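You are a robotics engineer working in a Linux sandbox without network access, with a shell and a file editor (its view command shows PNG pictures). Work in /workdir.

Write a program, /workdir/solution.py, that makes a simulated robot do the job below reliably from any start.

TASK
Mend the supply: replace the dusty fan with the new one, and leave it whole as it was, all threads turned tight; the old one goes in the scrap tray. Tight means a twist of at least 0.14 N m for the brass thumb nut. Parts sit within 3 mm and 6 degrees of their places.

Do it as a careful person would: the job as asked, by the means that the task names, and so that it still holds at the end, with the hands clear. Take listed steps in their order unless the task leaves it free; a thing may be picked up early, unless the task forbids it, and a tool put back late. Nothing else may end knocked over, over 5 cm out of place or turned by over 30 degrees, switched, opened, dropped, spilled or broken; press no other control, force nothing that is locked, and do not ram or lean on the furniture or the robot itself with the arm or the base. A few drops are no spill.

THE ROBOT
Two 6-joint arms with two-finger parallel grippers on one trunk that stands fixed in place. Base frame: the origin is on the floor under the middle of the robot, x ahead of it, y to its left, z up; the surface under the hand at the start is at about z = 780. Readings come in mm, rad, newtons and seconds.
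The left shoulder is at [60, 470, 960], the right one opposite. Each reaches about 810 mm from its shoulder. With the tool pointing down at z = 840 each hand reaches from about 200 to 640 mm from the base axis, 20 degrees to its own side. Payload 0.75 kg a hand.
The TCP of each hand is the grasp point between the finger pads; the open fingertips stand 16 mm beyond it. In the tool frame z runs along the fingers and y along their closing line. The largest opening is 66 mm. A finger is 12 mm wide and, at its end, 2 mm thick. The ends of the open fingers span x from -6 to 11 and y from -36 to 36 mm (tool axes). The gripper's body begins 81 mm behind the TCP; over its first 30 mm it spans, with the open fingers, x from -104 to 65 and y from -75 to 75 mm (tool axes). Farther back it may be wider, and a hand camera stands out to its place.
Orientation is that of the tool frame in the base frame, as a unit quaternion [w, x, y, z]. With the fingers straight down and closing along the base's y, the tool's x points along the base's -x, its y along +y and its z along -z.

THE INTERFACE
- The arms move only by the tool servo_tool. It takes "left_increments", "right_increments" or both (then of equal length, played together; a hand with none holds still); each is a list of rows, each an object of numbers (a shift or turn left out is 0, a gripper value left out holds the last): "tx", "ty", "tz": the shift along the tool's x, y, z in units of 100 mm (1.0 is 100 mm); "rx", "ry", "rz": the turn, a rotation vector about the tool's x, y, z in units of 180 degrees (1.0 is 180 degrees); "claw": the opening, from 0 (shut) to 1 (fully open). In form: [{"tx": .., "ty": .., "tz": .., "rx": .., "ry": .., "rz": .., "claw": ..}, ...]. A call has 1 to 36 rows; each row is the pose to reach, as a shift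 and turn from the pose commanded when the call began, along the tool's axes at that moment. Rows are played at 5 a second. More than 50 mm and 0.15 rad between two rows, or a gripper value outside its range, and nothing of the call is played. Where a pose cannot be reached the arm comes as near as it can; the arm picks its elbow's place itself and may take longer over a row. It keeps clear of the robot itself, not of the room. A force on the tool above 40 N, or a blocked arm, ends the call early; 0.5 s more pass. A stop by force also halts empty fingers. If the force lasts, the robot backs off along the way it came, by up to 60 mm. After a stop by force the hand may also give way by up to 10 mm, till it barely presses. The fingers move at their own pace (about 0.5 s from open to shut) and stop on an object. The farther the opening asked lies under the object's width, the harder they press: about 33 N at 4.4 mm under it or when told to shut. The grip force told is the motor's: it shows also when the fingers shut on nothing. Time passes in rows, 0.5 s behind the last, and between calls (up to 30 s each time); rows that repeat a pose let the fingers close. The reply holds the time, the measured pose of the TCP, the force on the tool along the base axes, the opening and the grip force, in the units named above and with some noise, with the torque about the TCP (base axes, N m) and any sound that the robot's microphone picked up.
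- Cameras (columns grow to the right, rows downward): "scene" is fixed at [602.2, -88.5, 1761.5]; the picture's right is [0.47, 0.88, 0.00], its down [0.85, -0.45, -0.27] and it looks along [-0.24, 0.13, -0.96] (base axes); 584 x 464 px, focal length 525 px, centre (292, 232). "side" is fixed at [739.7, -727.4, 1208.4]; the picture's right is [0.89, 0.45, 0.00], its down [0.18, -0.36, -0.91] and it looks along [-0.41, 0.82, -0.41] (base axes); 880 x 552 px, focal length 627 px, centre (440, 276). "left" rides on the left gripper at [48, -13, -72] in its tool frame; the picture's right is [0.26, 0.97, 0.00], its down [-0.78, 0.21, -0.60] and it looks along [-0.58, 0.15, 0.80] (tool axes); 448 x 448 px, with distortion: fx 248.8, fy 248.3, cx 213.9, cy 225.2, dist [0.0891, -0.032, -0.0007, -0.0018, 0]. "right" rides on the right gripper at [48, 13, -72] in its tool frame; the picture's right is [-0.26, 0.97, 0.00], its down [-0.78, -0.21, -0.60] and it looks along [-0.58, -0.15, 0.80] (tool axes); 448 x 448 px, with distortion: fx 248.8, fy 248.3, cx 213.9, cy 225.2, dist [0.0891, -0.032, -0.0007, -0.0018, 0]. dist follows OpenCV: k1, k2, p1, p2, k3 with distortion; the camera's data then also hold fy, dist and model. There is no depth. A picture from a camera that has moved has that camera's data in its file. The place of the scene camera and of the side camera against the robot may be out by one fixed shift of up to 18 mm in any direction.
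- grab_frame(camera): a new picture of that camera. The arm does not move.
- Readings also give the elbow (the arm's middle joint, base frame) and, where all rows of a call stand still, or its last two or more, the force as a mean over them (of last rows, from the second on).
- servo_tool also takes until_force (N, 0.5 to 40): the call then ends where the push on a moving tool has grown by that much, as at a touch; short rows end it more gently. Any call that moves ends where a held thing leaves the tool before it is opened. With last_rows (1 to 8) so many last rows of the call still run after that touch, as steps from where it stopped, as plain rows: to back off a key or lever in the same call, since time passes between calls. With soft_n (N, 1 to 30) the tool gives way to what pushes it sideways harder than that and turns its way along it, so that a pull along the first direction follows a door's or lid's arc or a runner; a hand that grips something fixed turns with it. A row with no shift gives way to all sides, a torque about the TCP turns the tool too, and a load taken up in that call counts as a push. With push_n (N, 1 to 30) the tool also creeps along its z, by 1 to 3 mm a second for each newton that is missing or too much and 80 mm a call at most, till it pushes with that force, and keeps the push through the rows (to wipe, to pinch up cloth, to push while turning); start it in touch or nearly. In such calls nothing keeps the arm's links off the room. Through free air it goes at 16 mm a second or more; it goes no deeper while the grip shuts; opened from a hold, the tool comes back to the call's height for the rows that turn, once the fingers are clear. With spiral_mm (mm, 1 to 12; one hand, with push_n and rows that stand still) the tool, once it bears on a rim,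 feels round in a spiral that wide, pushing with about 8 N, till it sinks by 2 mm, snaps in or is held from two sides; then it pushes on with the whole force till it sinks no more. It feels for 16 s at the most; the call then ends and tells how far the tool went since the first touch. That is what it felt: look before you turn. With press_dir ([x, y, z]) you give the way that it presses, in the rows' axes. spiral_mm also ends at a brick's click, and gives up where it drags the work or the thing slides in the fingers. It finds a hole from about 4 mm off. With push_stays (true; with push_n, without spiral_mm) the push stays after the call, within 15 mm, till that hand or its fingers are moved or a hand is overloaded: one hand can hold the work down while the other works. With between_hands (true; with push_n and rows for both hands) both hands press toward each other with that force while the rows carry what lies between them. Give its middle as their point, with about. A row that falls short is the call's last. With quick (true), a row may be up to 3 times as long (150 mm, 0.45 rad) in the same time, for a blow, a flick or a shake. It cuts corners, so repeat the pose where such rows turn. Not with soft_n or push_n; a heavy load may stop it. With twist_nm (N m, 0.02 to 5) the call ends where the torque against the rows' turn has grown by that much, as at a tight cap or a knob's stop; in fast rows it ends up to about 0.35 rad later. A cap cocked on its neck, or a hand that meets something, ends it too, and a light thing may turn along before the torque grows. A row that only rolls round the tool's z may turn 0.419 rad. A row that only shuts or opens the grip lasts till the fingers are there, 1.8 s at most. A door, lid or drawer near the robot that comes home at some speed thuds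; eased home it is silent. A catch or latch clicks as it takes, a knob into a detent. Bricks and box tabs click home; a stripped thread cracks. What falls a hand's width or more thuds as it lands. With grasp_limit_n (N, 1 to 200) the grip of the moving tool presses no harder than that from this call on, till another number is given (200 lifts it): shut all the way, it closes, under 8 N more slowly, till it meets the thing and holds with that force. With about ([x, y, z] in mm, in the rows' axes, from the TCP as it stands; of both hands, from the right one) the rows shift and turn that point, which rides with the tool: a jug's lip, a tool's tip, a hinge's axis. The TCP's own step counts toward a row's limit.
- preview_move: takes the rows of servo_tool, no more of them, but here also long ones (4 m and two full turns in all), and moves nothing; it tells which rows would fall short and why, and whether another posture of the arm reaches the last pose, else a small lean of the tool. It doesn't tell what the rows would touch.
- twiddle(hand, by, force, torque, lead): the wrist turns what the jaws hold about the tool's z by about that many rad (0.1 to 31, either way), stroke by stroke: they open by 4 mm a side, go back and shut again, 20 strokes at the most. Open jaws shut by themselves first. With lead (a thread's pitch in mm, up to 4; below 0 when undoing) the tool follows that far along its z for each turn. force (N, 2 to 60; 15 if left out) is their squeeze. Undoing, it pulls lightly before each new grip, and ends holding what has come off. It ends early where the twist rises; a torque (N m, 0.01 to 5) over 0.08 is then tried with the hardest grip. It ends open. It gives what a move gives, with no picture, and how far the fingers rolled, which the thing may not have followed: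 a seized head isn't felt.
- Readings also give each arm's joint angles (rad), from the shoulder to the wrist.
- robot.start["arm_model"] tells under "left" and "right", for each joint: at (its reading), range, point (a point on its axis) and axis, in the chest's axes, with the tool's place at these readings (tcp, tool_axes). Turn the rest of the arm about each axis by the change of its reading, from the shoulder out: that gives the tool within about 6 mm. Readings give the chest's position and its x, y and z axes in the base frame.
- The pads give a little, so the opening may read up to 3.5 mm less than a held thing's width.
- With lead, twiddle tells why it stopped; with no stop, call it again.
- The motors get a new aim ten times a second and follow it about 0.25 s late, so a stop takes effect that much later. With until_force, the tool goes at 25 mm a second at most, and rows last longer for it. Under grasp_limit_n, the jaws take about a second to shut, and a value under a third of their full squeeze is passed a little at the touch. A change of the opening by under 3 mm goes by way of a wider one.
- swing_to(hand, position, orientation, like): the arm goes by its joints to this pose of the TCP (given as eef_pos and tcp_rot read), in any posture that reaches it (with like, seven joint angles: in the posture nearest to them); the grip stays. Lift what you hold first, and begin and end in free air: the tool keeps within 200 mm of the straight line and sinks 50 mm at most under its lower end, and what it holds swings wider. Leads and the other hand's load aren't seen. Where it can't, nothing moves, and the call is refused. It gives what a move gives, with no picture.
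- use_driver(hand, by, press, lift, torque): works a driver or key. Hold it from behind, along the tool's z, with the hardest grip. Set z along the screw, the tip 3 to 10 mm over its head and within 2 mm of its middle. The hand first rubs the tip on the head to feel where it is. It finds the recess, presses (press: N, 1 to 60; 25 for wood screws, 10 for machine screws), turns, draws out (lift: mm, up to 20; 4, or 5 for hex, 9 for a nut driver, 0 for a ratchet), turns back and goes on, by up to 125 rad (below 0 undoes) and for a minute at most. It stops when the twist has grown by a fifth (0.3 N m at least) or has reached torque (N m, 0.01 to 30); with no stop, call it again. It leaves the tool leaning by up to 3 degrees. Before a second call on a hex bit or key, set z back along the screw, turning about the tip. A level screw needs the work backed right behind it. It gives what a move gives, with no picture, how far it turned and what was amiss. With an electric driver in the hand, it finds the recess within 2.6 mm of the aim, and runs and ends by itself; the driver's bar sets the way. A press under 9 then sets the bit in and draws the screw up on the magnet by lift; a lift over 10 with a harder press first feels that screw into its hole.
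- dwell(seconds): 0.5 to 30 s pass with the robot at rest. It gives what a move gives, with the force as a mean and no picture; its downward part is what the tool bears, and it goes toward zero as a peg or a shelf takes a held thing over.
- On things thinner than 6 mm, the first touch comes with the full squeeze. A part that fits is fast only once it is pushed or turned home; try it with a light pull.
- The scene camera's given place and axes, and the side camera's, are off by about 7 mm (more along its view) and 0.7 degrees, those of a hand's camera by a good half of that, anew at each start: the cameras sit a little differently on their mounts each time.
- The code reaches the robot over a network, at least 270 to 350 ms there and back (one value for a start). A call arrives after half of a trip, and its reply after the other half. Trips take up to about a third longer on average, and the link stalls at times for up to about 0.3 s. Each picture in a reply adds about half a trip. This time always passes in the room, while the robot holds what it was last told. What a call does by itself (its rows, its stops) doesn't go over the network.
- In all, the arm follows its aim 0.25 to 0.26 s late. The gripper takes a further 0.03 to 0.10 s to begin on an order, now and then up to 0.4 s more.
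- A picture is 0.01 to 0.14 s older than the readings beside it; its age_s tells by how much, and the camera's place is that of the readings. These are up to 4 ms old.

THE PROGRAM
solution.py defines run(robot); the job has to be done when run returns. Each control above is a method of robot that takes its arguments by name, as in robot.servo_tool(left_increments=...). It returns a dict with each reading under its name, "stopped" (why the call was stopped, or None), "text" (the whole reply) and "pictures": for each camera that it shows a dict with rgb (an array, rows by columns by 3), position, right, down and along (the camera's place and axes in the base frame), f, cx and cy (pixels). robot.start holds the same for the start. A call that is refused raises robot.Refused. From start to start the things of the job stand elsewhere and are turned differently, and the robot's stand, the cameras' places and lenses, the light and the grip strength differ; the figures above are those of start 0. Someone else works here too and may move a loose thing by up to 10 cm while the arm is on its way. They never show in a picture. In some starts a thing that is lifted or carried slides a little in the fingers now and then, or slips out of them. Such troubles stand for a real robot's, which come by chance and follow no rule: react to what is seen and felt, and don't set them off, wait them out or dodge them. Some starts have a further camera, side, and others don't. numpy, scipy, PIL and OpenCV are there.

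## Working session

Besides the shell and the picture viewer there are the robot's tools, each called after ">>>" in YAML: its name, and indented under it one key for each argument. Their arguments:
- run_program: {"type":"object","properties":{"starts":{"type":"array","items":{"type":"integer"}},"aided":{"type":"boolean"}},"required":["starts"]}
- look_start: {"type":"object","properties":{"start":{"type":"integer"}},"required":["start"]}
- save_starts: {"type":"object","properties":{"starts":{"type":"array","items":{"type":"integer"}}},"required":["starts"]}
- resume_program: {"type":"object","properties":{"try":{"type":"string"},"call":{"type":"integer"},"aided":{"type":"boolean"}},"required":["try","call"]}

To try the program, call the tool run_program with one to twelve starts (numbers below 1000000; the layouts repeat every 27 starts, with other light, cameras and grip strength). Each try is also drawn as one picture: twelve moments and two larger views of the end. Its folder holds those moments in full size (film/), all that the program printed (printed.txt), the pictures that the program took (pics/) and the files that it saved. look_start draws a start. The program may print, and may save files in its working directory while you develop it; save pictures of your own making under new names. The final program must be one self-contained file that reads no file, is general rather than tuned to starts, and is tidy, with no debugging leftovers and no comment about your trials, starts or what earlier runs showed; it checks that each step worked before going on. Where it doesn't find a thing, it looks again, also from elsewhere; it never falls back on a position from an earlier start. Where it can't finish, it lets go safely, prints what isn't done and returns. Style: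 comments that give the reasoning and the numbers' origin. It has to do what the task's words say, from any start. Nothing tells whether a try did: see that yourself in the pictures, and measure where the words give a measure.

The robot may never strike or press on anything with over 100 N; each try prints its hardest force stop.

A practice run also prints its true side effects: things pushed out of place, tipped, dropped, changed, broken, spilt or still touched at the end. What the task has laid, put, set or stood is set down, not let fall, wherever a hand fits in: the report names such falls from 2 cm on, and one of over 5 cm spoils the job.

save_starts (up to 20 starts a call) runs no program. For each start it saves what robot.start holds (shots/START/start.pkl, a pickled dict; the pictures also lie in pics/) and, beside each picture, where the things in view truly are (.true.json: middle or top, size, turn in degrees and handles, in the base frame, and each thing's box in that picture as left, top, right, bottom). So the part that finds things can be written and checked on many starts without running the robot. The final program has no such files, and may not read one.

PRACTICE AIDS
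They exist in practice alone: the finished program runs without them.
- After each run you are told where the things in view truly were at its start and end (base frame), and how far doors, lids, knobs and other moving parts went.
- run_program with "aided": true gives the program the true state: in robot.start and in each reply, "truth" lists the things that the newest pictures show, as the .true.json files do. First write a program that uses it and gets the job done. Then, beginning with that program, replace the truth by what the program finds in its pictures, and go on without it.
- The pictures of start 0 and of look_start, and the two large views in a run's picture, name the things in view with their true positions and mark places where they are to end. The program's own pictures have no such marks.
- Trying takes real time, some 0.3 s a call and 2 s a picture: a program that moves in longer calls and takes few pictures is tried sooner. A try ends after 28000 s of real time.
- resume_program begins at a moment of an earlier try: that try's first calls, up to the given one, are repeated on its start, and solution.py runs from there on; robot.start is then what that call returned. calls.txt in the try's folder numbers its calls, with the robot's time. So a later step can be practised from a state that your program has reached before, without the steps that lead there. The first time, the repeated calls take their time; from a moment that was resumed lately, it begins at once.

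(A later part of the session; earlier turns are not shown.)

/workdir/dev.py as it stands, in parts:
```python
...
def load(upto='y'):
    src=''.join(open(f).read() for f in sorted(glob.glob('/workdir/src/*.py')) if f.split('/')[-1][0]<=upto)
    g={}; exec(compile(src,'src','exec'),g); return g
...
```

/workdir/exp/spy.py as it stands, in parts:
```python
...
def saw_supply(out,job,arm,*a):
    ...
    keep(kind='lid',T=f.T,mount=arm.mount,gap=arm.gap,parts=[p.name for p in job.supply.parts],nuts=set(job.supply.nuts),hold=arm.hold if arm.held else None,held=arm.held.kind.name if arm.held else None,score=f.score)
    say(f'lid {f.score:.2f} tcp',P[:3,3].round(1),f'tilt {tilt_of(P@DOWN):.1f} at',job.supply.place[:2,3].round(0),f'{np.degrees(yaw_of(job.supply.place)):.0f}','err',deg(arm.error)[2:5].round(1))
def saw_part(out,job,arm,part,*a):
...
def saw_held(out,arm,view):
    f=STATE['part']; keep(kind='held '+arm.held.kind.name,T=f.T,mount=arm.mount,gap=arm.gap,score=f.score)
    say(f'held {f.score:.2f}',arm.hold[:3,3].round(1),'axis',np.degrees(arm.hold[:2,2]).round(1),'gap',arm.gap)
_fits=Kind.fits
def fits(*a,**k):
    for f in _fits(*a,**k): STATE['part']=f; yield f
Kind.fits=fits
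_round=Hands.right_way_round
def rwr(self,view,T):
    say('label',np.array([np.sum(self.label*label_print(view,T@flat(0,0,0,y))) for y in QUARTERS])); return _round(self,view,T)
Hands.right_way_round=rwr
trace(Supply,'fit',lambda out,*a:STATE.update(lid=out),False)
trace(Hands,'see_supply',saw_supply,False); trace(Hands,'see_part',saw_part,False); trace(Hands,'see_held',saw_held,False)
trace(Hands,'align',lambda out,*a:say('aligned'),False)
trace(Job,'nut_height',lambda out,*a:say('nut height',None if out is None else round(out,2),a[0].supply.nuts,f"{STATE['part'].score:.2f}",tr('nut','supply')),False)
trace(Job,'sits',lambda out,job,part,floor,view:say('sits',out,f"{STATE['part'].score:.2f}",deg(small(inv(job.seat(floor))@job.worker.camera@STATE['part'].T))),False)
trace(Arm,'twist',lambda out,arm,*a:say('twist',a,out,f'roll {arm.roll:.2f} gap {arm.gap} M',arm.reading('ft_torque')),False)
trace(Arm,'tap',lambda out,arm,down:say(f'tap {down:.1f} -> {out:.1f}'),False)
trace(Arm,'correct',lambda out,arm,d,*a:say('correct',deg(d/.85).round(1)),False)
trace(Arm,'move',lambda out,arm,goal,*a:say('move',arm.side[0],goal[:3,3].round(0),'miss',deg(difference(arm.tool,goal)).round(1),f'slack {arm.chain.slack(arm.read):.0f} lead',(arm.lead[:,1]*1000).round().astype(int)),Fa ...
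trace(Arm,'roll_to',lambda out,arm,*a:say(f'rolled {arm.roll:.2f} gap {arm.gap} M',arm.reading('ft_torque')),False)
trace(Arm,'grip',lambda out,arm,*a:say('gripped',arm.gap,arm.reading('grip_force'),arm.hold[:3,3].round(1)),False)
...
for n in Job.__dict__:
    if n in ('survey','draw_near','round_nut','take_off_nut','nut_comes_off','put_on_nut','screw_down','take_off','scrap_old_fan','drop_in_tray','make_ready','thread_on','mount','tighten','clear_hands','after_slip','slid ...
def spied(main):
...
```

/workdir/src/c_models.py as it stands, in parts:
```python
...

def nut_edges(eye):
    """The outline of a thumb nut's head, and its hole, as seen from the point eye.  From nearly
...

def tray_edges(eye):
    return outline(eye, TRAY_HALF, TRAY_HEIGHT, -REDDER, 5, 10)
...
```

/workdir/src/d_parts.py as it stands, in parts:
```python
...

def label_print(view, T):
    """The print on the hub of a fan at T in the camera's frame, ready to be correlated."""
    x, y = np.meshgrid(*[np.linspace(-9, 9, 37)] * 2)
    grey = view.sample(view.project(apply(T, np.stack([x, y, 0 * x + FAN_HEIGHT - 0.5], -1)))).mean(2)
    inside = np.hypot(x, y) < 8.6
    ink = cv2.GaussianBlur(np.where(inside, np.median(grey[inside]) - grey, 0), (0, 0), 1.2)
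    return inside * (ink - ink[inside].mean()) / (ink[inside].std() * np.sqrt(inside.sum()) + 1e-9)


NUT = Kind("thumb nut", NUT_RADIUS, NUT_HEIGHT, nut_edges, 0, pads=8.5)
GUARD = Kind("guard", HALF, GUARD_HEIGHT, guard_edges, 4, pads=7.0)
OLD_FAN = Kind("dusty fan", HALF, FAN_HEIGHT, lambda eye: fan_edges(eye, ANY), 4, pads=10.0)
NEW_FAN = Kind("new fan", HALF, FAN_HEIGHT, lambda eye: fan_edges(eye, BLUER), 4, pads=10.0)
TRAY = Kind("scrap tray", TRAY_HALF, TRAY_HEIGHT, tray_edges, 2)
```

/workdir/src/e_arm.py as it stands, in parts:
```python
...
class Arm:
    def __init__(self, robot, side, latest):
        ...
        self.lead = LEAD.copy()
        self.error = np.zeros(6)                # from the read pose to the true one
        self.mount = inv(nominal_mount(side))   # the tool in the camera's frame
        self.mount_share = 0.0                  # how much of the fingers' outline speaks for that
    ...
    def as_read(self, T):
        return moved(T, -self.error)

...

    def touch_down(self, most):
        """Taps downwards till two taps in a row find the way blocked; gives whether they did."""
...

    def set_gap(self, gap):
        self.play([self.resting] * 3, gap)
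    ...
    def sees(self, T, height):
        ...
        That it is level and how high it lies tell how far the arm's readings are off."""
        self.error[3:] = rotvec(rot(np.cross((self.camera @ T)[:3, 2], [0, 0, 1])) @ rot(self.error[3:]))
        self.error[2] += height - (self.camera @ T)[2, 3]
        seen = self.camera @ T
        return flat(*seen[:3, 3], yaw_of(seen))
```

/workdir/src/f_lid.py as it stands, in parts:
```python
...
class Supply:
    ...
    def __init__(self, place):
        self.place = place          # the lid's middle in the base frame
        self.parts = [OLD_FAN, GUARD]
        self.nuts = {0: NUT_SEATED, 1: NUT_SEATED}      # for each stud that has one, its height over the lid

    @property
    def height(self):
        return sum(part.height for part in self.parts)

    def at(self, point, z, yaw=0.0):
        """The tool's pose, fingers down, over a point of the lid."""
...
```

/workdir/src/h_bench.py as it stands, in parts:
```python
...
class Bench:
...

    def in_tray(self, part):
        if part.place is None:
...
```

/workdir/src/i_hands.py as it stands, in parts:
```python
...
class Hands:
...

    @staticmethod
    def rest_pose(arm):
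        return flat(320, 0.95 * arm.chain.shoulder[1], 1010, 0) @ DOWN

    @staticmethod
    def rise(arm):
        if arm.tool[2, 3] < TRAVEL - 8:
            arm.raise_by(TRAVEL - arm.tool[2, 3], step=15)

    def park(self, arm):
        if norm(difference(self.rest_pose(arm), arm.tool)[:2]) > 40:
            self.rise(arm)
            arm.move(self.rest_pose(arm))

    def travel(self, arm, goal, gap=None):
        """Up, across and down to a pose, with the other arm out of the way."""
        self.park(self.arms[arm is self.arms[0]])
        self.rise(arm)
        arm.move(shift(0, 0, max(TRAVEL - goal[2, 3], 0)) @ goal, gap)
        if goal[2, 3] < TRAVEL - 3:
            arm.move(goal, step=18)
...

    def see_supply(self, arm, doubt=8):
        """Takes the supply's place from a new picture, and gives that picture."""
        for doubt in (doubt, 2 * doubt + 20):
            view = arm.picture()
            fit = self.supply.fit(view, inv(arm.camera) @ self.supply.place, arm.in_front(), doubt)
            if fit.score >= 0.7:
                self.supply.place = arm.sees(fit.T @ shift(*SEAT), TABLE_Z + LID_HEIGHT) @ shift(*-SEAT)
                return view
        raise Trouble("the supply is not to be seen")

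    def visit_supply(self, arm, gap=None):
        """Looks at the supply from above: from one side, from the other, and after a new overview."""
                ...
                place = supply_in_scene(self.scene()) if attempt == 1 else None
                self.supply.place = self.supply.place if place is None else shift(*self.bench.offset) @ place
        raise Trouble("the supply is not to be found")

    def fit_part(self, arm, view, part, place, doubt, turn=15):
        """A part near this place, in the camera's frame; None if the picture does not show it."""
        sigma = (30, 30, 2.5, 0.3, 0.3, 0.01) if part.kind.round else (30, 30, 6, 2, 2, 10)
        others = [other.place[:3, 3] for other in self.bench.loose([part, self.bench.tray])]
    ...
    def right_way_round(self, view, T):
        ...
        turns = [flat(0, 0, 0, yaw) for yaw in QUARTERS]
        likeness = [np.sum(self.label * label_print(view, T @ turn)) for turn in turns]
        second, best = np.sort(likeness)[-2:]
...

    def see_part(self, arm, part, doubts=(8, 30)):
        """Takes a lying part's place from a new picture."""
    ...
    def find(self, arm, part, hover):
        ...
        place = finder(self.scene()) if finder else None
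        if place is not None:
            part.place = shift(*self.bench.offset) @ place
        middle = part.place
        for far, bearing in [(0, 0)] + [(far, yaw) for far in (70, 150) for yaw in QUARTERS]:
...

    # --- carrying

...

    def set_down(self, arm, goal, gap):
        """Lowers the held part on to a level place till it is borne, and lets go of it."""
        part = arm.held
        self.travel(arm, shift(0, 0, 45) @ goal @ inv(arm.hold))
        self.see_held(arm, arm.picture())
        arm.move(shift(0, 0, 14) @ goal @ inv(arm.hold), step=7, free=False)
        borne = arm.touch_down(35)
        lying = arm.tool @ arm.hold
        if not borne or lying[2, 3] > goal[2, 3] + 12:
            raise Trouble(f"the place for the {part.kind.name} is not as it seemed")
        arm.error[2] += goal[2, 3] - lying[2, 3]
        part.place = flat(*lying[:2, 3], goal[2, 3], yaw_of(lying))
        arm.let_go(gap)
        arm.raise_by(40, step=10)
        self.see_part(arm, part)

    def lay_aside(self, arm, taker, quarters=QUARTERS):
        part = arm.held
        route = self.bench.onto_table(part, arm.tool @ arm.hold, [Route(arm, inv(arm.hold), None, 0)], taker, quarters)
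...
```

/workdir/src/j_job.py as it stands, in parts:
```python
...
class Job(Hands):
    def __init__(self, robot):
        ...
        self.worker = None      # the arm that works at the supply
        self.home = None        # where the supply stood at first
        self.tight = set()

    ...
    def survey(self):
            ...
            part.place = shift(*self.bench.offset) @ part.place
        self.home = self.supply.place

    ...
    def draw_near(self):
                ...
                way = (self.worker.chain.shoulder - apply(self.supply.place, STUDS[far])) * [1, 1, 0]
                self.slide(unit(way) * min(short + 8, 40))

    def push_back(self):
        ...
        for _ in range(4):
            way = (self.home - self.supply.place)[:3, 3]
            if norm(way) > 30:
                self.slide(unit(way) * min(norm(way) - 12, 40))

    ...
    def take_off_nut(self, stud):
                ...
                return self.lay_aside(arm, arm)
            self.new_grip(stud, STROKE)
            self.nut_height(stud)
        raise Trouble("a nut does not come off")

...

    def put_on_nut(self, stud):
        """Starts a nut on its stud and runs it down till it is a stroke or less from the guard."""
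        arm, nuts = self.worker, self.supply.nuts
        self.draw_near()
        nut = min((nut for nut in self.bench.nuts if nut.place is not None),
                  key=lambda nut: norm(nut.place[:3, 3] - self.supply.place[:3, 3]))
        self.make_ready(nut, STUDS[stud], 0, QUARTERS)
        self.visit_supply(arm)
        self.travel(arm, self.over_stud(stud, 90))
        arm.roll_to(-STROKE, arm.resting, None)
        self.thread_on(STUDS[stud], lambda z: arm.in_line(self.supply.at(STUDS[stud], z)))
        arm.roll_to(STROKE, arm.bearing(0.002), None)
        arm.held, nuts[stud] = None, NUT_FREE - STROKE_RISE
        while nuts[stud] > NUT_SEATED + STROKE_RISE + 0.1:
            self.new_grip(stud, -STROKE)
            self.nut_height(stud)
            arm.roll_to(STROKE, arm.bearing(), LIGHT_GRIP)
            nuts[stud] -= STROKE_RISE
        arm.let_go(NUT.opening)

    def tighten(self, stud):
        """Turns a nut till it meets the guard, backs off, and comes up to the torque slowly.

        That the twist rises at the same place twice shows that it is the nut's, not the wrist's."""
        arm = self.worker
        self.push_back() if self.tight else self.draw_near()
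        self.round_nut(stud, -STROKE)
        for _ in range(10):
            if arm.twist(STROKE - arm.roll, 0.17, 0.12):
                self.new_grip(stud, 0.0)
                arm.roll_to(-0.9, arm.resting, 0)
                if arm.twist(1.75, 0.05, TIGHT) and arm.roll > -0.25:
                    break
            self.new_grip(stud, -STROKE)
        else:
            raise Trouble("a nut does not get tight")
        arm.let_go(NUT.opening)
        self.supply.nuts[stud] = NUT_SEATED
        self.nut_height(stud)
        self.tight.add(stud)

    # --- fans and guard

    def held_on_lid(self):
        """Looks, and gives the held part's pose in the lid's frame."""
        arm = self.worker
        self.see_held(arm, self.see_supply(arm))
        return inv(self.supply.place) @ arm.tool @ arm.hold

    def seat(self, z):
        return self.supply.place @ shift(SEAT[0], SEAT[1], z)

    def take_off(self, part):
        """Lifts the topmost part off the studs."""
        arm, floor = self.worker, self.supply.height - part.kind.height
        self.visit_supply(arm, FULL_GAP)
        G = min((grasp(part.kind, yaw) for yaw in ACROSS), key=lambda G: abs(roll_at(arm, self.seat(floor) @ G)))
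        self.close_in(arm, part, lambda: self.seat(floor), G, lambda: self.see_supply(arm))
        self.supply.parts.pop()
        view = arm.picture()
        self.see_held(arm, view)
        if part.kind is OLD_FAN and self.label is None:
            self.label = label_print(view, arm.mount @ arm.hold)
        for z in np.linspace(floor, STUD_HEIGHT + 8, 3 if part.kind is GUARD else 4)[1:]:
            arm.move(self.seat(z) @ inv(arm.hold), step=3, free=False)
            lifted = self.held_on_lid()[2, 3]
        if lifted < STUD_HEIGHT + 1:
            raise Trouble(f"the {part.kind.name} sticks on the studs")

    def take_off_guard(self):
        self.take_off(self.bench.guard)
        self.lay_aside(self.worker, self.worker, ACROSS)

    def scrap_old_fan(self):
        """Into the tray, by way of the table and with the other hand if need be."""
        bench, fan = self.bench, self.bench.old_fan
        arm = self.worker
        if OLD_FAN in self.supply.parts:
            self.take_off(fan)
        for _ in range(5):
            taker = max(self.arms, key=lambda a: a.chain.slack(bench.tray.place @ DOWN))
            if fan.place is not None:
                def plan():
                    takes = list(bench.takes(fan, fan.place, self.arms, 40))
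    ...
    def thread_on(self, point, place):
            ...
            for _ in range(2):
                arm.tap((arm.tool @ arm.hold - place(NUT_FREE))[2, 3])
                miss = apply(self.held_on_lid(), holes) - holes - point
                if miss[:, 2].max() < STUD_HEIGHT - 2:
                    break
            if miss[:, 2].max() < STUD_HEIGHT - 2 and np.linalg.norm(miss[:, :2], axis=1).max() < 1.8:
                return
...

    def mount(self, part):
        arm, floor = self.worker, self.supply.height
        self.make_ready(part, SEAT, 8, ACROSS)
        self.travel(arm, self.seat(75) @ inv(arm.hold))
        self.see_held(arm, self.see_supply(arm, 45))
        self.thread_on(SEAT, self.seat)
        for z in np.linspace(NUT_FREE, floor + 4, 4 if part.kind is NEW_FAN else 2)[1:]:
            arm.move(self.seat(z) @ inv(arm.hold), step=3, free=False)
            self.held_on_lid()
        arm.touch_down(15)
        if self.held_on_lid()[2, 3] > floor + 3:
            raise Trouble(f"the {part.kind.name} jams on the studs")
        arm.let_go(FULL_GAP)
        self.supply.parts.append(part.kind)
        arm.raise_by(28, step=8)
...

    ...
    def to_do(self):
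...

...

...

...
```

```bash
cd /workdir
python3 - <<'E'
def sub(path,old,new,count=1):
    s=open(path).read(); assert s.count(old)>=1,(path,old); open(path,'w').write(s.replace(old,new) if count==0 else s.replace(old,new,count))
def between(path,a,b,new):
    s=open(path).read(); i=s.index(a); j=s.index(b,i) if b else len(s); open(path,'w').write(s[:i]+new+s[j:])
# ---- models
between('src/c_models.py','def nut_edges(eye):','def tray_edges','''def nut_edges(eye, held=False):
    """The outline of a thumb nut's head, and its hole, as seen from the point eye.  From nearly
    straight above, the wall is a mere sliver, and the top's rim is the outline all round."""
    edges = Edges().circle("outline", (0, 0, NUT_HEIGHT - 0.4), 9.7, ANY, 64, 0.45)
    if norm(eye[:2]) > 0.25 * eye[2]:
        near, low = unit([eye[0], eye[1], 0]), Edges().circle("outline", (0, 0, 4.0), 9.7, ANY, 64, 0.45)
        edges = edges.where(edges.across @ near < 0.2).joined(low.where(low.across @ near > 0.3), np.eye(4), "outline")
    if held:        # light then comes through the hole, and it hardly shows
        return edges.circle("outline", (0, 0, NUT_HEIGHT), 2.1, ANY, 16, 0.5)
    return edges.circle("holes", (0, 0, NUT_HEIGHT), 2.1, LIGHTER, 24, 0.4)


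''')
between('src/d_parts.py','def label_print','NUT = Kind','''def label_print(view, T):
    """The print on the hub of a fan at T in the camera's frame: 4 cells to the mm, without shadows."""
    x, y = np.meshgrid(*[np.linspace(-10.5, 10.5, 85)] * 2)
    light = np.log(view.sample(view.project(apply(T, np.stack([x, y, 0 * x + FAN_HEIGHT - 0.5], -1)))).mean(2) + 0.02)
    ink = cv2.morphologyEx(light, cv2.MORPH_BLACKHAT, np.ones((11, 11))) * (np.hypot(x, y) < 8.3)
    return ink - cv2.GaussianBlur(ink, (0, 0), 4)


def likeness(label, other):
    """The correlation of two prints at the best shift within 1 mm."""
    return float(cv2.matchTemplate(label, other[4:-4, 4:-4], cv2.TM_CCOEFF_NORMED).max())


''')
sub('src/d_parts.py','GUARD = Kind(','HELD_NUT = Kind("thumb nut", NUT_RADIUS, NUT_HEIGHT, lambda eye: nut_edges(eye, True), 0)\nGUARD = Kind(')
# ---- arm
A='src/e_arm.py'
sub(A,'''        self.error = np.zeros(6)                # from the read pose to the true one
''','''        self.sag, self.tilt = 0.0, np.zeros(3)  # from the read pose to the true one, in the waist's axes
''')
between(A,'''    @property
    def tool(self):''','''    @property
    def camera''','''    def waist(self, T):
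        way = T[:3, 3] - self.chain.shoulder
        return rot((0, 0, np.arctan2(way[1], way[0])))

    def error(self, T):
        """From the read pose to the true one, near T.  It comes from the joints, so it turns with the waist."""
        return np.concatenate([(0, 0, self.sag), self.waist(T) @ self.tilt])

    @property
    def tool(self):
        return moved(self.read, self.error(self.read))

''')
sub(A,'return moved(T, -self.error)','return moved(T, -self.error(T))')
sub(A,'''        self.error[3:] = rotvec(rot(np.cross((self.camera @ T)[:3, 2], [0, 0, 1])) @ rot(self.error[3:]))
        self.error[2] += height - (self.camera @ T)[2, 3]
''','''        levelling = self.waist(self.read).T @ np.cross((self.camera @ T)[:3, 2], [0, 0, 1])
        self.tilt = rotvec(rot(levelling) @ rot(self.tilt))
        self.sag += height - (self.camera @ T)[2, 3]
''')
between(A,'    def touch_down','    def set_gap','''    def touch_down(self, depth):
        """Taps downwards by so many mm, or till two taps in a row find the way blocked; gives how
        many mm were left.  A tap under 4 mm may not get the shoulder going; one of 7 mm presses
        with 20 N at the most."""
        lowest, blocked = self.read[2, 3] - depth, 0
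        while self.read[2, 3] > lowest + 1 and blocked < 2:
            blocked = blocked + 1 if self.tap(np.clip(self.read[2, 3] - lowest, 5, 7)) < 1.2 else 0
        return self.read[2, 3] - lowest

''')
# ---- hands
H='src/i_hands.py'
between(H,'    def see_supply','    def visit_supply','''    def see_supply(self, arm, doubt=8):
        """Takes the supply's place from a new picture, and gives that picture."""
        for _ in range(2):
            view = arm.picture()
            fit = self.supply.fit(view, inv(arm.camera) @ self.supply.place, arm.in_front(), doubt)
            if fit.score >= 0.74:
                self.supply.seen_at(arm.sees(fit.T @ shift(*SEAT), TABLE_Z + LID_HEIGHT) @ shift(*-SEAT))
                return view
        raise Trouble("the supply is not to be seen")

''')
sub(H,'''                self.supply.place = self.supply.place if place is None else shift(*self.bench.offset) @ place
''','''                if place is not None:
                    self.supply.seen_at(shift(*self.bench.offset) @ place)
''')
sub(H,'(30, 30, 2.5, 0.3, 0.3, 0.01)','(30, 30, 4, 2, 2, 0.01)')
between(H,'        likeness = [np.sum','    def see_part','''        marks = [likeness(label_print(view, T @ turn), self.label) for turn in turns]
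        second, best = np.sort(marks)[-2:]
        return turns[np.argmax(marks)] if best > second + 0.15 else np.eye(4)

''')
between(H,'''    @staticmethod
    def see_held''','    # --- carrying','''    @staticmethod
    def see_held(arm, view):
        """Measures how the part sits in the jaws; gives whether it shows.  The pads leave it free
        to slide along them and to pivot about their closing line."""
        kind = HELD_NUT if arm.held.kind.round else arm.held.kind
        sigma = (3, 0.5, 1.5, 0.7, 3, 0.01) if kind.round else (3, 3, 3, 3, 3, 2)
        hidden, best = view.mask(arm.fingers()), None
        for pivot, z, x in itertools.product(np.radians([0, 10, -10]), (0, 4, -4), (0, 4, -4, 8, -8)):
            slid = shift(x, 0, z) @ shift(*PADS) @ pose(rot((0, pivot, 0))) @ shift(*-PADS)
            guess = arm.mount @ slid @ arm.hold
            fit = kind.refined(view, guess, hidden, sigma, guess)
            # Another pose has to fit clearly better to be believed.
            best = fit if best is None or fit.score > best.score + 0.05 else best
            if best.score >= 0.8:
                break
        if best.score >= 0.65:
            arm.hold = inv(arm.mount) @ best.T
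        return best.score >= 0.65

''')
between(H,'    def set_down','    def lay_aside','''    def set_down(self, arm, goal, gap):
        """Lowers the held part on to a level place till it is borne, and lets go of it."""
        part = arm.held
        self.travel(arm, shift(0, 0, 45) @ goal @ inv(arm.hold))
        self.see_held(arm, arm.picture())
        arm.move(shift(0, 0, 7) @ goal @ inv(arm.hold), step=6, free=False)
        # The readings' error in height differs by up to 4 mm from place to place.
        blocked = arm.touch_down((arm.tool @ arm.hold - goal)[2, 3] + 4) > 4 + 8
        if blocked:
            self.bench.bare[np.hypot(MAP_X - goal[0, 3], MAP_Y - goal[1, 3]) < 60] = 0
            raise Trouble(f"the place for the {part.kind.name} is not free")
        lying = arm.tool @ arm.hold
        part.place = flat(*lying[:2, 3], goal[2, 3], yaw_of(lying))
        arm.let_go(gap)
        arm.raise_by(40, step=10)
        self.see_part(arm, part)

''')
# ---- lid
sub('src/f_lid.py','''        self.parts = [OLD_FAN, GUARD]
''','''        self.home = None            # where it belongs
        self.parts = [OLD_FAN, GUARD]
''')
sub('src/f_lid.py','''    def at(self, point''','''    def seen_at(self, place):
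        """The work shifts the supply a few mm at a time.  A jump is someone else's doing, and stands."""
        if self.home is not None and norm((place - self.place)[:3, 3]) > 35:
            self.home = place @ inv(self.place) @ self.home
        self.place = place

    def at(self, point''')
J='src/j_job.py'
sub(J,"        self.home = None        # where the supply stood at first\n","")
sub(J,"self.home = self.supply.place","self.supply.home = self.supply.place")
sub(J,"way = (self.home - self.supply.place)","way = (self.supply.home - self.supply.place)")
sub(J,"min(short + 8, 40)","min(short + 8, 30)")
sub(J,"min(norm(way) - 12, 40)","min(norm(way) - 12, 30)")
sub(J,"if self.home is None:","if self.supply is None or self.supply.home is None:")
E
grep -n "error" src/*.py | grep -v "^src/b_\|^src/d_kin"
```

```text
src/e_arm.py:60:    def error(self, T):
src/e_arm.py:66:        return moved(self.read, self.error(self.read))
src/e_arm.py:73:        return moved(T, -self.error(T))
src/i_hands.py:210:        # The readings' error in height differs by up to 4 mm from place to place.
```

```bash
cd /workdir && python3 - <<'E'
s=open('src/i_hands.py').read()
s=s.replace("            self.bench.bare[np.hypot(MAP_X - goal[0, 3], MAP_Y - goal[1, 3]) < 60] = 0\n","            self.bench.keep_off(goal)\n")
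open('src/i_hands.py','w').write(s)
s=open('src/h_bench.py').read()
s=s.replace('''    def in_tray(self, part):''','''    def keep_off(self, place):
        x, y = place[:2, 3] - self.offset[:2]
        self.bare = np.minimum(self.bare, np.hypot(MAP_X - x, MAP_Y - y) - 30)

    def in_tray(self, part):''')
open('src/h_bench.py','w').write(s)
E
cat > t58.py <<'E'
# nut on stud: height by picture; see_held replay
from dev import *
import re,sys,types
RUNS=[f'012_start{k}' for k in (0,1,3,6,7,10,19,24)]
for run in RUNS:
    out=[]
    for line in open(f'runs/{run}/trace.txt'):
        m=re.match(r'\s*(\d+) .*nut height (\S+) (\{.*?\})',line)
        if not m: continue
        l,v=pic(run,int(m[1])); f=[f for f in l['fits'] if f['kind']=='lid'][0]; nuts=eval(m[3],{'np':np})
        S=Supply(np.eye(4)); S.parts=[KINDS[p] for p in f['parts']]; S.nuts=nuts
        fingers=[apply(f['mount'],s) for s in finger_solids(f['gap'])]
        T=S.fit(v,f['T'],fingers,8).T
        tcp=(inv(T)@f['mount'])[:3,3]; stud=int(np.argmin(np.linalg.norm(STUDS[:,:2]-tcp[:2],axis=1)))
        g=T@shift(*STUDS[stud][:2],min(nuts[stud],31)); best=None
        for fit in NUT.fits(v,g,v.mask(fingers),4,(3,3,4,.5,.5,.01),0):
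            if best is None or fit.score>best.score: best=fit
            if fit.score>=.72: break
        p=(inv(T)@best.T)[:3,3]-STUDS[stud]
        out.append(f'{nuts[stud]:.1f}:{p[2]-min(nuts[stud],31):+.1f}/{norm(p[:2]):.1f}/{best.score:.2f}')
    print(run[9:],*out)
E
OMP_NUM_THREADS=1 python3 t58.py
```

```text
0 27.6:+0.5/0.3/0.98 28.2:+0.3/0.2/0.99 28.9:+0.3/0.2/0.99 29.5:+0.3/0.3/0.96 30.1:+0.5/0.5/0.98 30.7:+0.3/0.4/0.98 27.6:-0.2/0.1/0.99 28.2:-0.3/0.1/1.00 28.9:-0.1/0.3/0.98 29.5:-0.1/0.3/0.95 30.1:-0.1/0.3/0.98 30.7:-0.1/0.3/0.96
1 27.6:+1.1/0.7/0.95 28.2:+0.8/0.5/0.93 28.9:+0.9/0.7/0.94 29.5:+0.8/0.7/0.98 30.1:+1.0/0.7/0.99 30.7:+0.9/0.7/0.99 27.6:-0.0/0.2/0.95 28.2:-0.2/0.1/0.96 28.9:-0.3/0.0/0.90 29.5:-0.4/0.0/0.95 30.1:-0.2/0.2/0.95 30.7:-0.0/0.2/0.95
3 27.6:+0.1/0.2/0.99 28.2:-0.0/0.1/0.96 28.9:+0.3/0.2/0.98 29.5:+0.2/0.3/0.95 30.1:-0.2/0.0/0.98 30.7:-0.0/0.1/0.94 27.6:-1.1/0.4/0.98 28.2:-1.1/0.5/0.99 28.9:-1.1/0.5/0.95 29.5:-1.2/0.6/0.94 30.1:-0.9/0.3/0.96 30.7:-0.7/0.2/0.98
6 27.6:+0.1/0.3/0.93 28.2:+0.4/0.4/0.95 28.9:+0.9/0.7/0.93 29.5:+0.8/0.7/0.90 30.1:+0.4/0.6/0.94 30.7:+0.4/0.5/0.93 27.6:-0.2/0.1/0.93 28.2:-0.2/0.2/0.95 28.9:-0.2/0.2/0.95 29.5:+0.0/0.3/0.92 30.1:-0.1/0.3/0.95 30.7:+0.0/0.5/0.94
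7 27.6:+0.1/0.1/0.98 28.2:-0.1/0.2/0.99 28.9:+0.1/0.1/0.98 29.5:-0.0/0.1/0.95 30.1:-0.2/0.1/0.98 30.7:-0.1/0.0/0.98 27.6:-0.6/0.3/0.92 28.2:-0.9/0.4/0.92 28.9:-0.5/0.3/0.90 29.5:-0.8/0.5/0.94 30.1:-0.8/0.4/0.95 30.7:-0.7/0.3/0.95 30.4:-0.2/0.8/0.99 29.8:-0.3/0.7/0.98 29.1:-0.2/0.8/0.99 28.5:-0.3/0.7/0.98 27.9:-0.2/0.8/0.99 30.4:-0.2/0.7/0.99 29.8:-0.1/0.7/0.99 29.1:-0.6/0.6/1.00 28.5:-0.4/0.6/0.99 27.9:-0.4/0.6/0.99 27.0:-0.1/0.5/0.98 27.0:+1.2/0.5/1.00
10 27.6:+0.7/0.5/0.96 28.2:+0.2/0.2/0.95 28.9:+0.5/0.3/0.96 29.5:+0.5/0.5/0.98 30.1:+0.4/0.5/0.96 30.7:+0.3/0.4/0.96 27.6:-0.7/0.1/0.92 28.2:-0.8/0.1/0.96 28.9:-0.8/0.1/0.98 29.5:-0.8/0.0/0.95 30.1:-0.7/0.1/0.89 30.7:-0.8/0.2/0.99
19 27.6:+0.6/0.5/1.00 28.2:+0.7/0.5/0.93 28.9:+0.6/0.5/0.95 29.5:+0.5/0.4/0.94 30.1:+0.5/0.4/0.96 30.7:+0.7/0.5/0.98 27.6:+0.2/0.3/0.94 28.2:-0.3/0.1/0.94 28.9:-0.2/0.2/0.98 29.5:-0.3/0.1/0.88 30.1:+0.3/0.4/0.89 30.7:+0.3/0.4/0.90
24 27.6:+0.3/0.4/0.98 28.2:+0.3/0.4/0.95 28.9:+0.2/0.4/0.98 29.5:+0.2/0.4/0.99 30.1:+0.3/0.5/0.93 30.7:+0.0/0.4/1.00 27.6:-0.4/0.0/0.95 28.2:-0.2/0.2/0.93 28.9:-0.1/0.1/0.96 29.5:-0.1/0.2/0.94 30.1:+0.3/0.4/0.94 30.7:-0.2/0.2/0.98
```

```bash
cd /workdir && cat > ed.py <<'E'
def sub(path,old,new,count=1):
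    path='/workdir/src/'+path+'.py' if '.' not in path else path
    s=open(path).read(); assert s.count(old)>=1,(path,old); open(path,'w').write(s.replace(old,new) if count==0 else s.replace(old,new,count))
def between(path,a,b,new):
    path='/workdir/src/'+path+'.py' if '.' not in path else path
    s=open(path).read(); i=s.index(a); j=s.index(b,i+1) if b else len(s); open(path,'w').write(s[:i]+new+s[j:])
E
python3 - <<'E'
from ed import *
J='j_job'
sub(J,'''            self.new_grip(stud, STROKE)
            self.nut_height(stud)
''','''            self.new_grip(stud, STROKE)
''')
between(J,'    def put_on_nut','    # --- fans and guard','''    def put_on_nut(self, stud):
        """Starts a nut on its stud and runs it down till it is a stroke or less from the guard."""
        arm, nuts = self.worker, self.supply.nuts
        self.draw_near()
        nut = min((nut for nut in self.bench.nuts if nut.place is not None),
                  key=lambda nut: norm(nut.place[:3, 3] - self.supply.place[:3, 3]))
        self.make_ready(nut, STUDS[stud], 0, QUARTERS)
        self.visit_supply(arm)
        self.travel(arm, self.over_stud(stud, 90))
        arm.roll_to(-STROKE, arm.resting, None)
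        self.thread_on(STUDS[stud], lambda z: arm.in_line(self.supply.at(STUDS[stud], z)))
        arm.roll_to(STROKE, arm.bearing(0.002), None)
        arm.held, nuts[stud] = None, NUT_FREE - STROKE_RISE
        self.new_grip(stud, -STROKE)
        if self.nut_height(stud) is None:
            del nuts[stud]
            return self.recover(arm, nut, self.supply.at(STUDS[stud], NUT_FREE))
        while nuts[stud] > NUT_SEATED + STROKE_RISE + 0.1:
            arm.roll_to(STROKE, arm.bearing(), LIGHT_GRIP)
            nuts[stud] -= STROKE_RISE
            self.new_grip(stud, -STROKE)

    def tighten(self, stud):
        """Turns a nut till it meets the guard, backs off, and comes up to the torque slowly.

        That the twist rises at the same place twice shows that it is the nut's, not the wrist's."""
        arm = self.worker
        self.push_back() if self.tight else self.draw_near()
        self.round_nut(stud, -STROKE)
        for _ in range(10):
            if arm.twist(STROKE - arm.roll, 0.17, 0.12):
                self.new_grip(stud, 0.0)
                arm.roll_to(-0.9, arm.resting, 0)
                if arm.twist(1.75, 0.05, TIGHT) and arm.roll > -0.25:
                    break
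            self.new_grip(stud, -STROKE)
        else:
            raise Trouble("a nut does not get tight")
        arm.let_go(NUT.opening)
        height = self.nut_height(stud)
        if height is not None and height > NUT_SEATED + 2.2:
            self.supply.nuts[stud] = min(height, NUT_FREE) - 1
            self.take_off_nut(stud)
            raise Trouble("a nut binds before it meets the guard")
        self.supply.nuts[stud] = NUT_SEATED
        self.tight.add(stud)

''')
between(J,'    def held_on_lid','    def take_off_guard','''    def held_on_lid(self):
        """Looks, and gives the held part's pose in the lid's frame."""
        arm = self.worker
        if not any(self.see_held(arm, self.see_supply(arm)) for _ in range(2)):
            raise Trouble(f"the {arm.held.kind.name} has shifted in the jaws")
        return inv(self.supply.place) @ arm.tool @ arm.hold

    def seat(self, z):
        return self.supply.place @ shift(SEAT[0], SEAT[1], z)

    def along_studs(self, end):
        """Moves the held part to a height over the lid, with a look every 15 mm or less, so that
        the studs stay in line with its holes.  Gives the height that it has then."""
        arm = self.worker
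        height = (arm.tool @ arm.hold - self.seat(0))[2, 3]
        for z in np.linspace(height, end, int(abs(end - height) / 15) + 2)[1:]:
            arm.move(self.seat(z) @ inv(arm.hold), step=3, free=False)
            height = self.held_on_lid()[2, 3]
        return height

    def lower_on(self):
        """Lowers the held part down the studs till it is borne; gives how far it stays over its seat."""
        floor = self.supply.height
        self.worker.touch_down(self.along_studs(floor + 4) - floor + 3)
        return self.held_on_lid()[2, 3] - floor

    def leave_on(self):
        self.supply.parts.append(self.worker.held.kind)
        self.worker.let_go(FULL_GAP)
        self.worker.raise_by(28, step=8)

    def lift_off(self):
        """Lifts the held part clear of the studs.  If the supply comes along, it is put back."""
        name = self.worker.held.kind.name
        if self.along_studs(STUD_HEIGHT + 8) < STUD_HEIGHT + 1:
            self.lower_on()
            self.leave_on()
            raise Trouble(f"the {name} sticks on the studs")

    def take_off(self, part):
        """Lifts the topmost part off the studs."""
        arm, floor = self.worker, self.supply.height - part.kind.height
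        self.visit_supply(arm, FULL_GAP)
        G = min((grasp(part.kind, yaw) for yaw in ACROSS), key=lambda G: abs(roll_at(arm, self.seat(floor) @ G)))
        self.close_in(arm, part, lambda: self.seat(floor), G, lambda: self.see_supply(arm))
        self.supply.parts.pop()
        view = arm.picture()
        self.see_held(arm, view)
        if part.kind is OLD_FAN and self.label is None:
            self.label = label_print(view, arm.mount @ arm.hold)
        self.lift_off()

''')
sub(J,'''                if miss[:, 2].max() < STUD_HEIGHT - 2:
                    break
            if miss[:, 2].max() < STUD_HEIGHT - 2 and''','''                if miss[:, 2].max() < STUD_HEIGHT - 2:
                    break
            if miss[:, 2].max() < STUD_HEIGHT - 1.3 and''')
sub(J,"arm.tap((arm.tool @ arm.hold - place(NUT_FREE))[2, 3])","arm.tap(max((arm.tool @ arm.hold - place(NUT_FREE))[2, 3], 4.5))")
between(J,'    def mount(self','    def sits','''    def mount(self, part):
        arm, floor = self.worker, self.supply.height
        self.make_ready(part, SEAT, 8, ACROSS)
        self.travel(arm, self.seat(75) @ inv(arm.hold))
        self.see_held(arm, self.see_supply(arm, 45))
        self.thread_on(SEAT, self.seat)
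        if self.lower_on() > 3:
            self.lift_off()
            raise Trouble(f"the {part.kind.name} jams on the studs")
        self.leave_on()
        if not self.sits(part, floor, self.see_supply(arm)) and not self.sits(part, floor, self.visit_supply(arm)):
            self.take_off(part)
            raise Trouble(f"the {part.kind.name} does not sit in its place")

''')
between(J,'    def clear_hands',None,'''    def clear_hands(self):
        """After a failed step: both hands end empty and up, and every part's place is known."""
        for arm in self.arms:
            try:
                if arm.held:
                    self.put_away(arm)
            except Slipped:
                part, last = arm.held, arm.tool @ arm.hold
                arm.let_go(FULL_GAP)
                self.recover(arm, part, last)
            if arm.gap < NUT.opening - 3:
                arm.let_go(NUT.opening)
            self.rise(arm)

    def put_away(self, arm):
        """Lays the held part on the table; a nut that is on a stud stays there."""
        arm.set_gap(0)
        seen = (inv(self.supply.place) @ arm.tool @ arm.hold)[:3, 3]
        for stud, point in enumerate(STUDS):
            if arm.held.kind.round and norm((seen - point)[:2]) < 2.5 and seen[2] < STUD_HEIGHT - 1.3:
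                self.supply.nuts[stud] = NUT_FREE
                return arm.let_go(NUT.opening)
        arm.raise_by(max(TRAVEL - arm.tool[2, 3], 0), step=5, free=False)
        self.lay_aside(arm, self.worker)

    def recover(self, arm, part, last):
        """Finds where a part has come to lie that was lost at this pose."""
        if norm((last - self.seat(0))[:2, 3]) < 45:
            view = self.visit_supply(self.worker, FULL_GAP)
            if not part.kind.round and self.sits(part, self.supply.height, view):
                return self.supply.parts.append(part.kind)
            for stud in {0, 1} - set(self.supply.nuts) if part.kind.round else ():
                if self.nut_height(stud) is not None:
                    self.supply.nuts[stud] = NUT_FREE
                    return
        part.place = flat(*last[:2, 3], TABLE_Z, yaw_of(last))
        self.find(arm, part, flat(*last[:2, 3], TRAVEL + 10, yaw_of(arm.in_line(last))) @ DOWN)

    def mend(self):
        failures = collections.Counter()
        while self.to_do() and max(failures.values(), default=0) < 5:
            name = "clear the hands"
            try:
                if failures:
                    self.clear_hands()
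                if self.to_do():
                    name, step, *arguments = self.to_do()[0]
                    step(*arguments)
            except Trouble as trouble:
                print(f"Trouble at '{name}': {trouble}.")
                failures[name] += 1
        for finish in [self.clear_hands] * 2 + [lambda arm=arm: self.park(arm) for arm in self.arms]:
            try:
                finish()
            except Trouble as trouble:
                print(f"Trouble at the end: {trouble}.")
        left = [step[0] for step in self.to_do()]
        print("Not done: " + ", ".join(left) + "." if left else "The supply is mended.")
''')
S='/workdir/exp/spy.py'
sub(S,"deg(arm.error)[2:5]","deg(np.r_[0,0,arm.sag,arm.tilt])[2:5]",0)
between(S,'_fits=Kind.fits','trace(Supply','''_fits=Kind.fits
def fits(*a,**k):
    for f in _fits(*a,**k): STATE['part']=f; yield f
Kind.fits=fits
_refined=Kind.refined
def refined(*a,**k):
    f=_refined(*a,**k); STATE.setdefault('all',[]).append(f); return f
Kind.refined=refined
_held=Hands.see_held
def held(arm,view):
    STATE['all']=[]; out=_held(arm,view); A=STATE['all']
    STATE['part']=next((f for f in A if np.allclose(f.T,arm.mount@arm.hold)),max(A,key=lambda f:f.score)); return out
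Hands.see_held=staticmethod(held)
_round=Hands.right_way_round
def rwr(self,view,T):
    say('label',np.array([likeness(label_print(view,T@flat(0,0,0,y)),self.label) for y in QUARTERS])); return _round(self,view,T)
Hands.right_way_round=rwr
''')
sub(S,"say(f'held {f.score:.2f}',","say(f'held {f.score:.2f}',len(STATE['all']),")
sub(S,"'clear_hands','after_slip','slide'","'clear_hands','recover','put_away','slide','lift_off','lower_on'")
E
cat > t59.py <<'E'
# replay see_held and sits on logged pictures
from dev import *
import re,sys,types,time
RUNS=[f'012_start{k}' for k in (0,1,3,6,7,10,19,24)]
for run in RUNS:
    hold=None; prev=None; out=[]; 
    for n,(l,_) in sorted(frames(run).items()):
        fs=[f for f in l.get('fits',[]) if f['kind'].startswith('held')]
        if not fs: 
            if any(f['gap']>60 or 28<f['gap']<35 for f in l.get('fits',[])): hold=None
            continue
        f=fs[0]; k=KINDS[f['kind'][5:]]; l,v=pic(run,n)
        lid=[g for g in l['fits'] if g['kind']=='lid' and g['hold'] is not None]
        if hold is None or prev!=k: hold=lid[0]['hold'] if lid else inv(f['mount'])@f['T']
        arm=types.SimpleNamespace(held=Part(k),hold=hold,mount=f['mount'],fingers=lambda:[apply(f['mount'],s) for s in finger_solids(f['gap'])])
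        t=time.time(); ok=Hands.see_held(arm,v); d=deg(small(inv(hold)@arm.hold))
        if not ok or norm(d[:3])>1.5 or norm(d[3:])>3 or time.time()-t>.3: out.append(f'{n} {k.name} {ok} {d.round(1)} {time.time()-t:.1f}s')
        hold=arm.hold; prev=k
    print(run,*out,sep='\n   ')
E
OMP_NUM_THREADS=1 python3 t59.py
```

```text
012_start0
   325 guard True [ 0.1  0.4  0.1  4.1 -0.3 -0.2] 0.0s
   327 guard True [-0.  -0.4  1.2 -6.9  0.4  0.3] 0.0s
   329 guard True [-0.  -0.5  1.5 -9.3  0.6 -0. ] 0.0s
   412 guard True [ 0.1  0.4 -0.2  5.6 -0.8 -0.1] 0.0s
   416 guard True [ 0.   0.5  0.4  5.2 -0.3 -0. ] 0.0s
   481 guard True [ 0.1  0.3  0.1  4.9 -0.6  0. ] 0.0s
012_start1
   176 guard True [-0.   0.  -0.  -0.1  0.  -0. ] 1.2s
   209 dusty fan True [ 0.   0.1  0.1  0.1 -0.1  0.1] 1.0s
   211 dusty fan True [-0.  -0.1 -0.1 -0.1  0.  -0.1] 0.9s
   213 dusty fan True [0.  0.1 0.1 0.1 0.  0.1] 0.8s
   547 new fan True [-0.8 -2.9 -3.1 -1.  -3.3 -0.6] 0.0s
012_start3
   178 guard True [-0.4 -1.6  2.8 -2.5 -0.2 -0.2] 0.0s
012_start6
   168 dusty fan True [ 1.7 -3.9  4.  -1.2 -0.5 -1.2] 0.0s
   343 new fan True [ 0.   0.3 -3.5  2.1  0.2  0.1] 0.0s
012_start7
   164 guard True [ 1.7 -3.2  3.6  0.5  1.   0.1] 0.0s
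   511 thumb nut True [-0.  -0.  -0.  -0.   0.1 -0. ] 0.7s
   519 thumb nut True [ 1.1  0.2 -1.8 -0.  -0.2  0. ] 0.1s
012_start10
012_start19
012_start24
   341 new fan True [ 0.1  0.  -0.1  0.1 -0.1 -0. ] 1.0s
   343 new fan True [ 0.  -0.   0.  -0.1 -0.  -0.1] 1.0s
```

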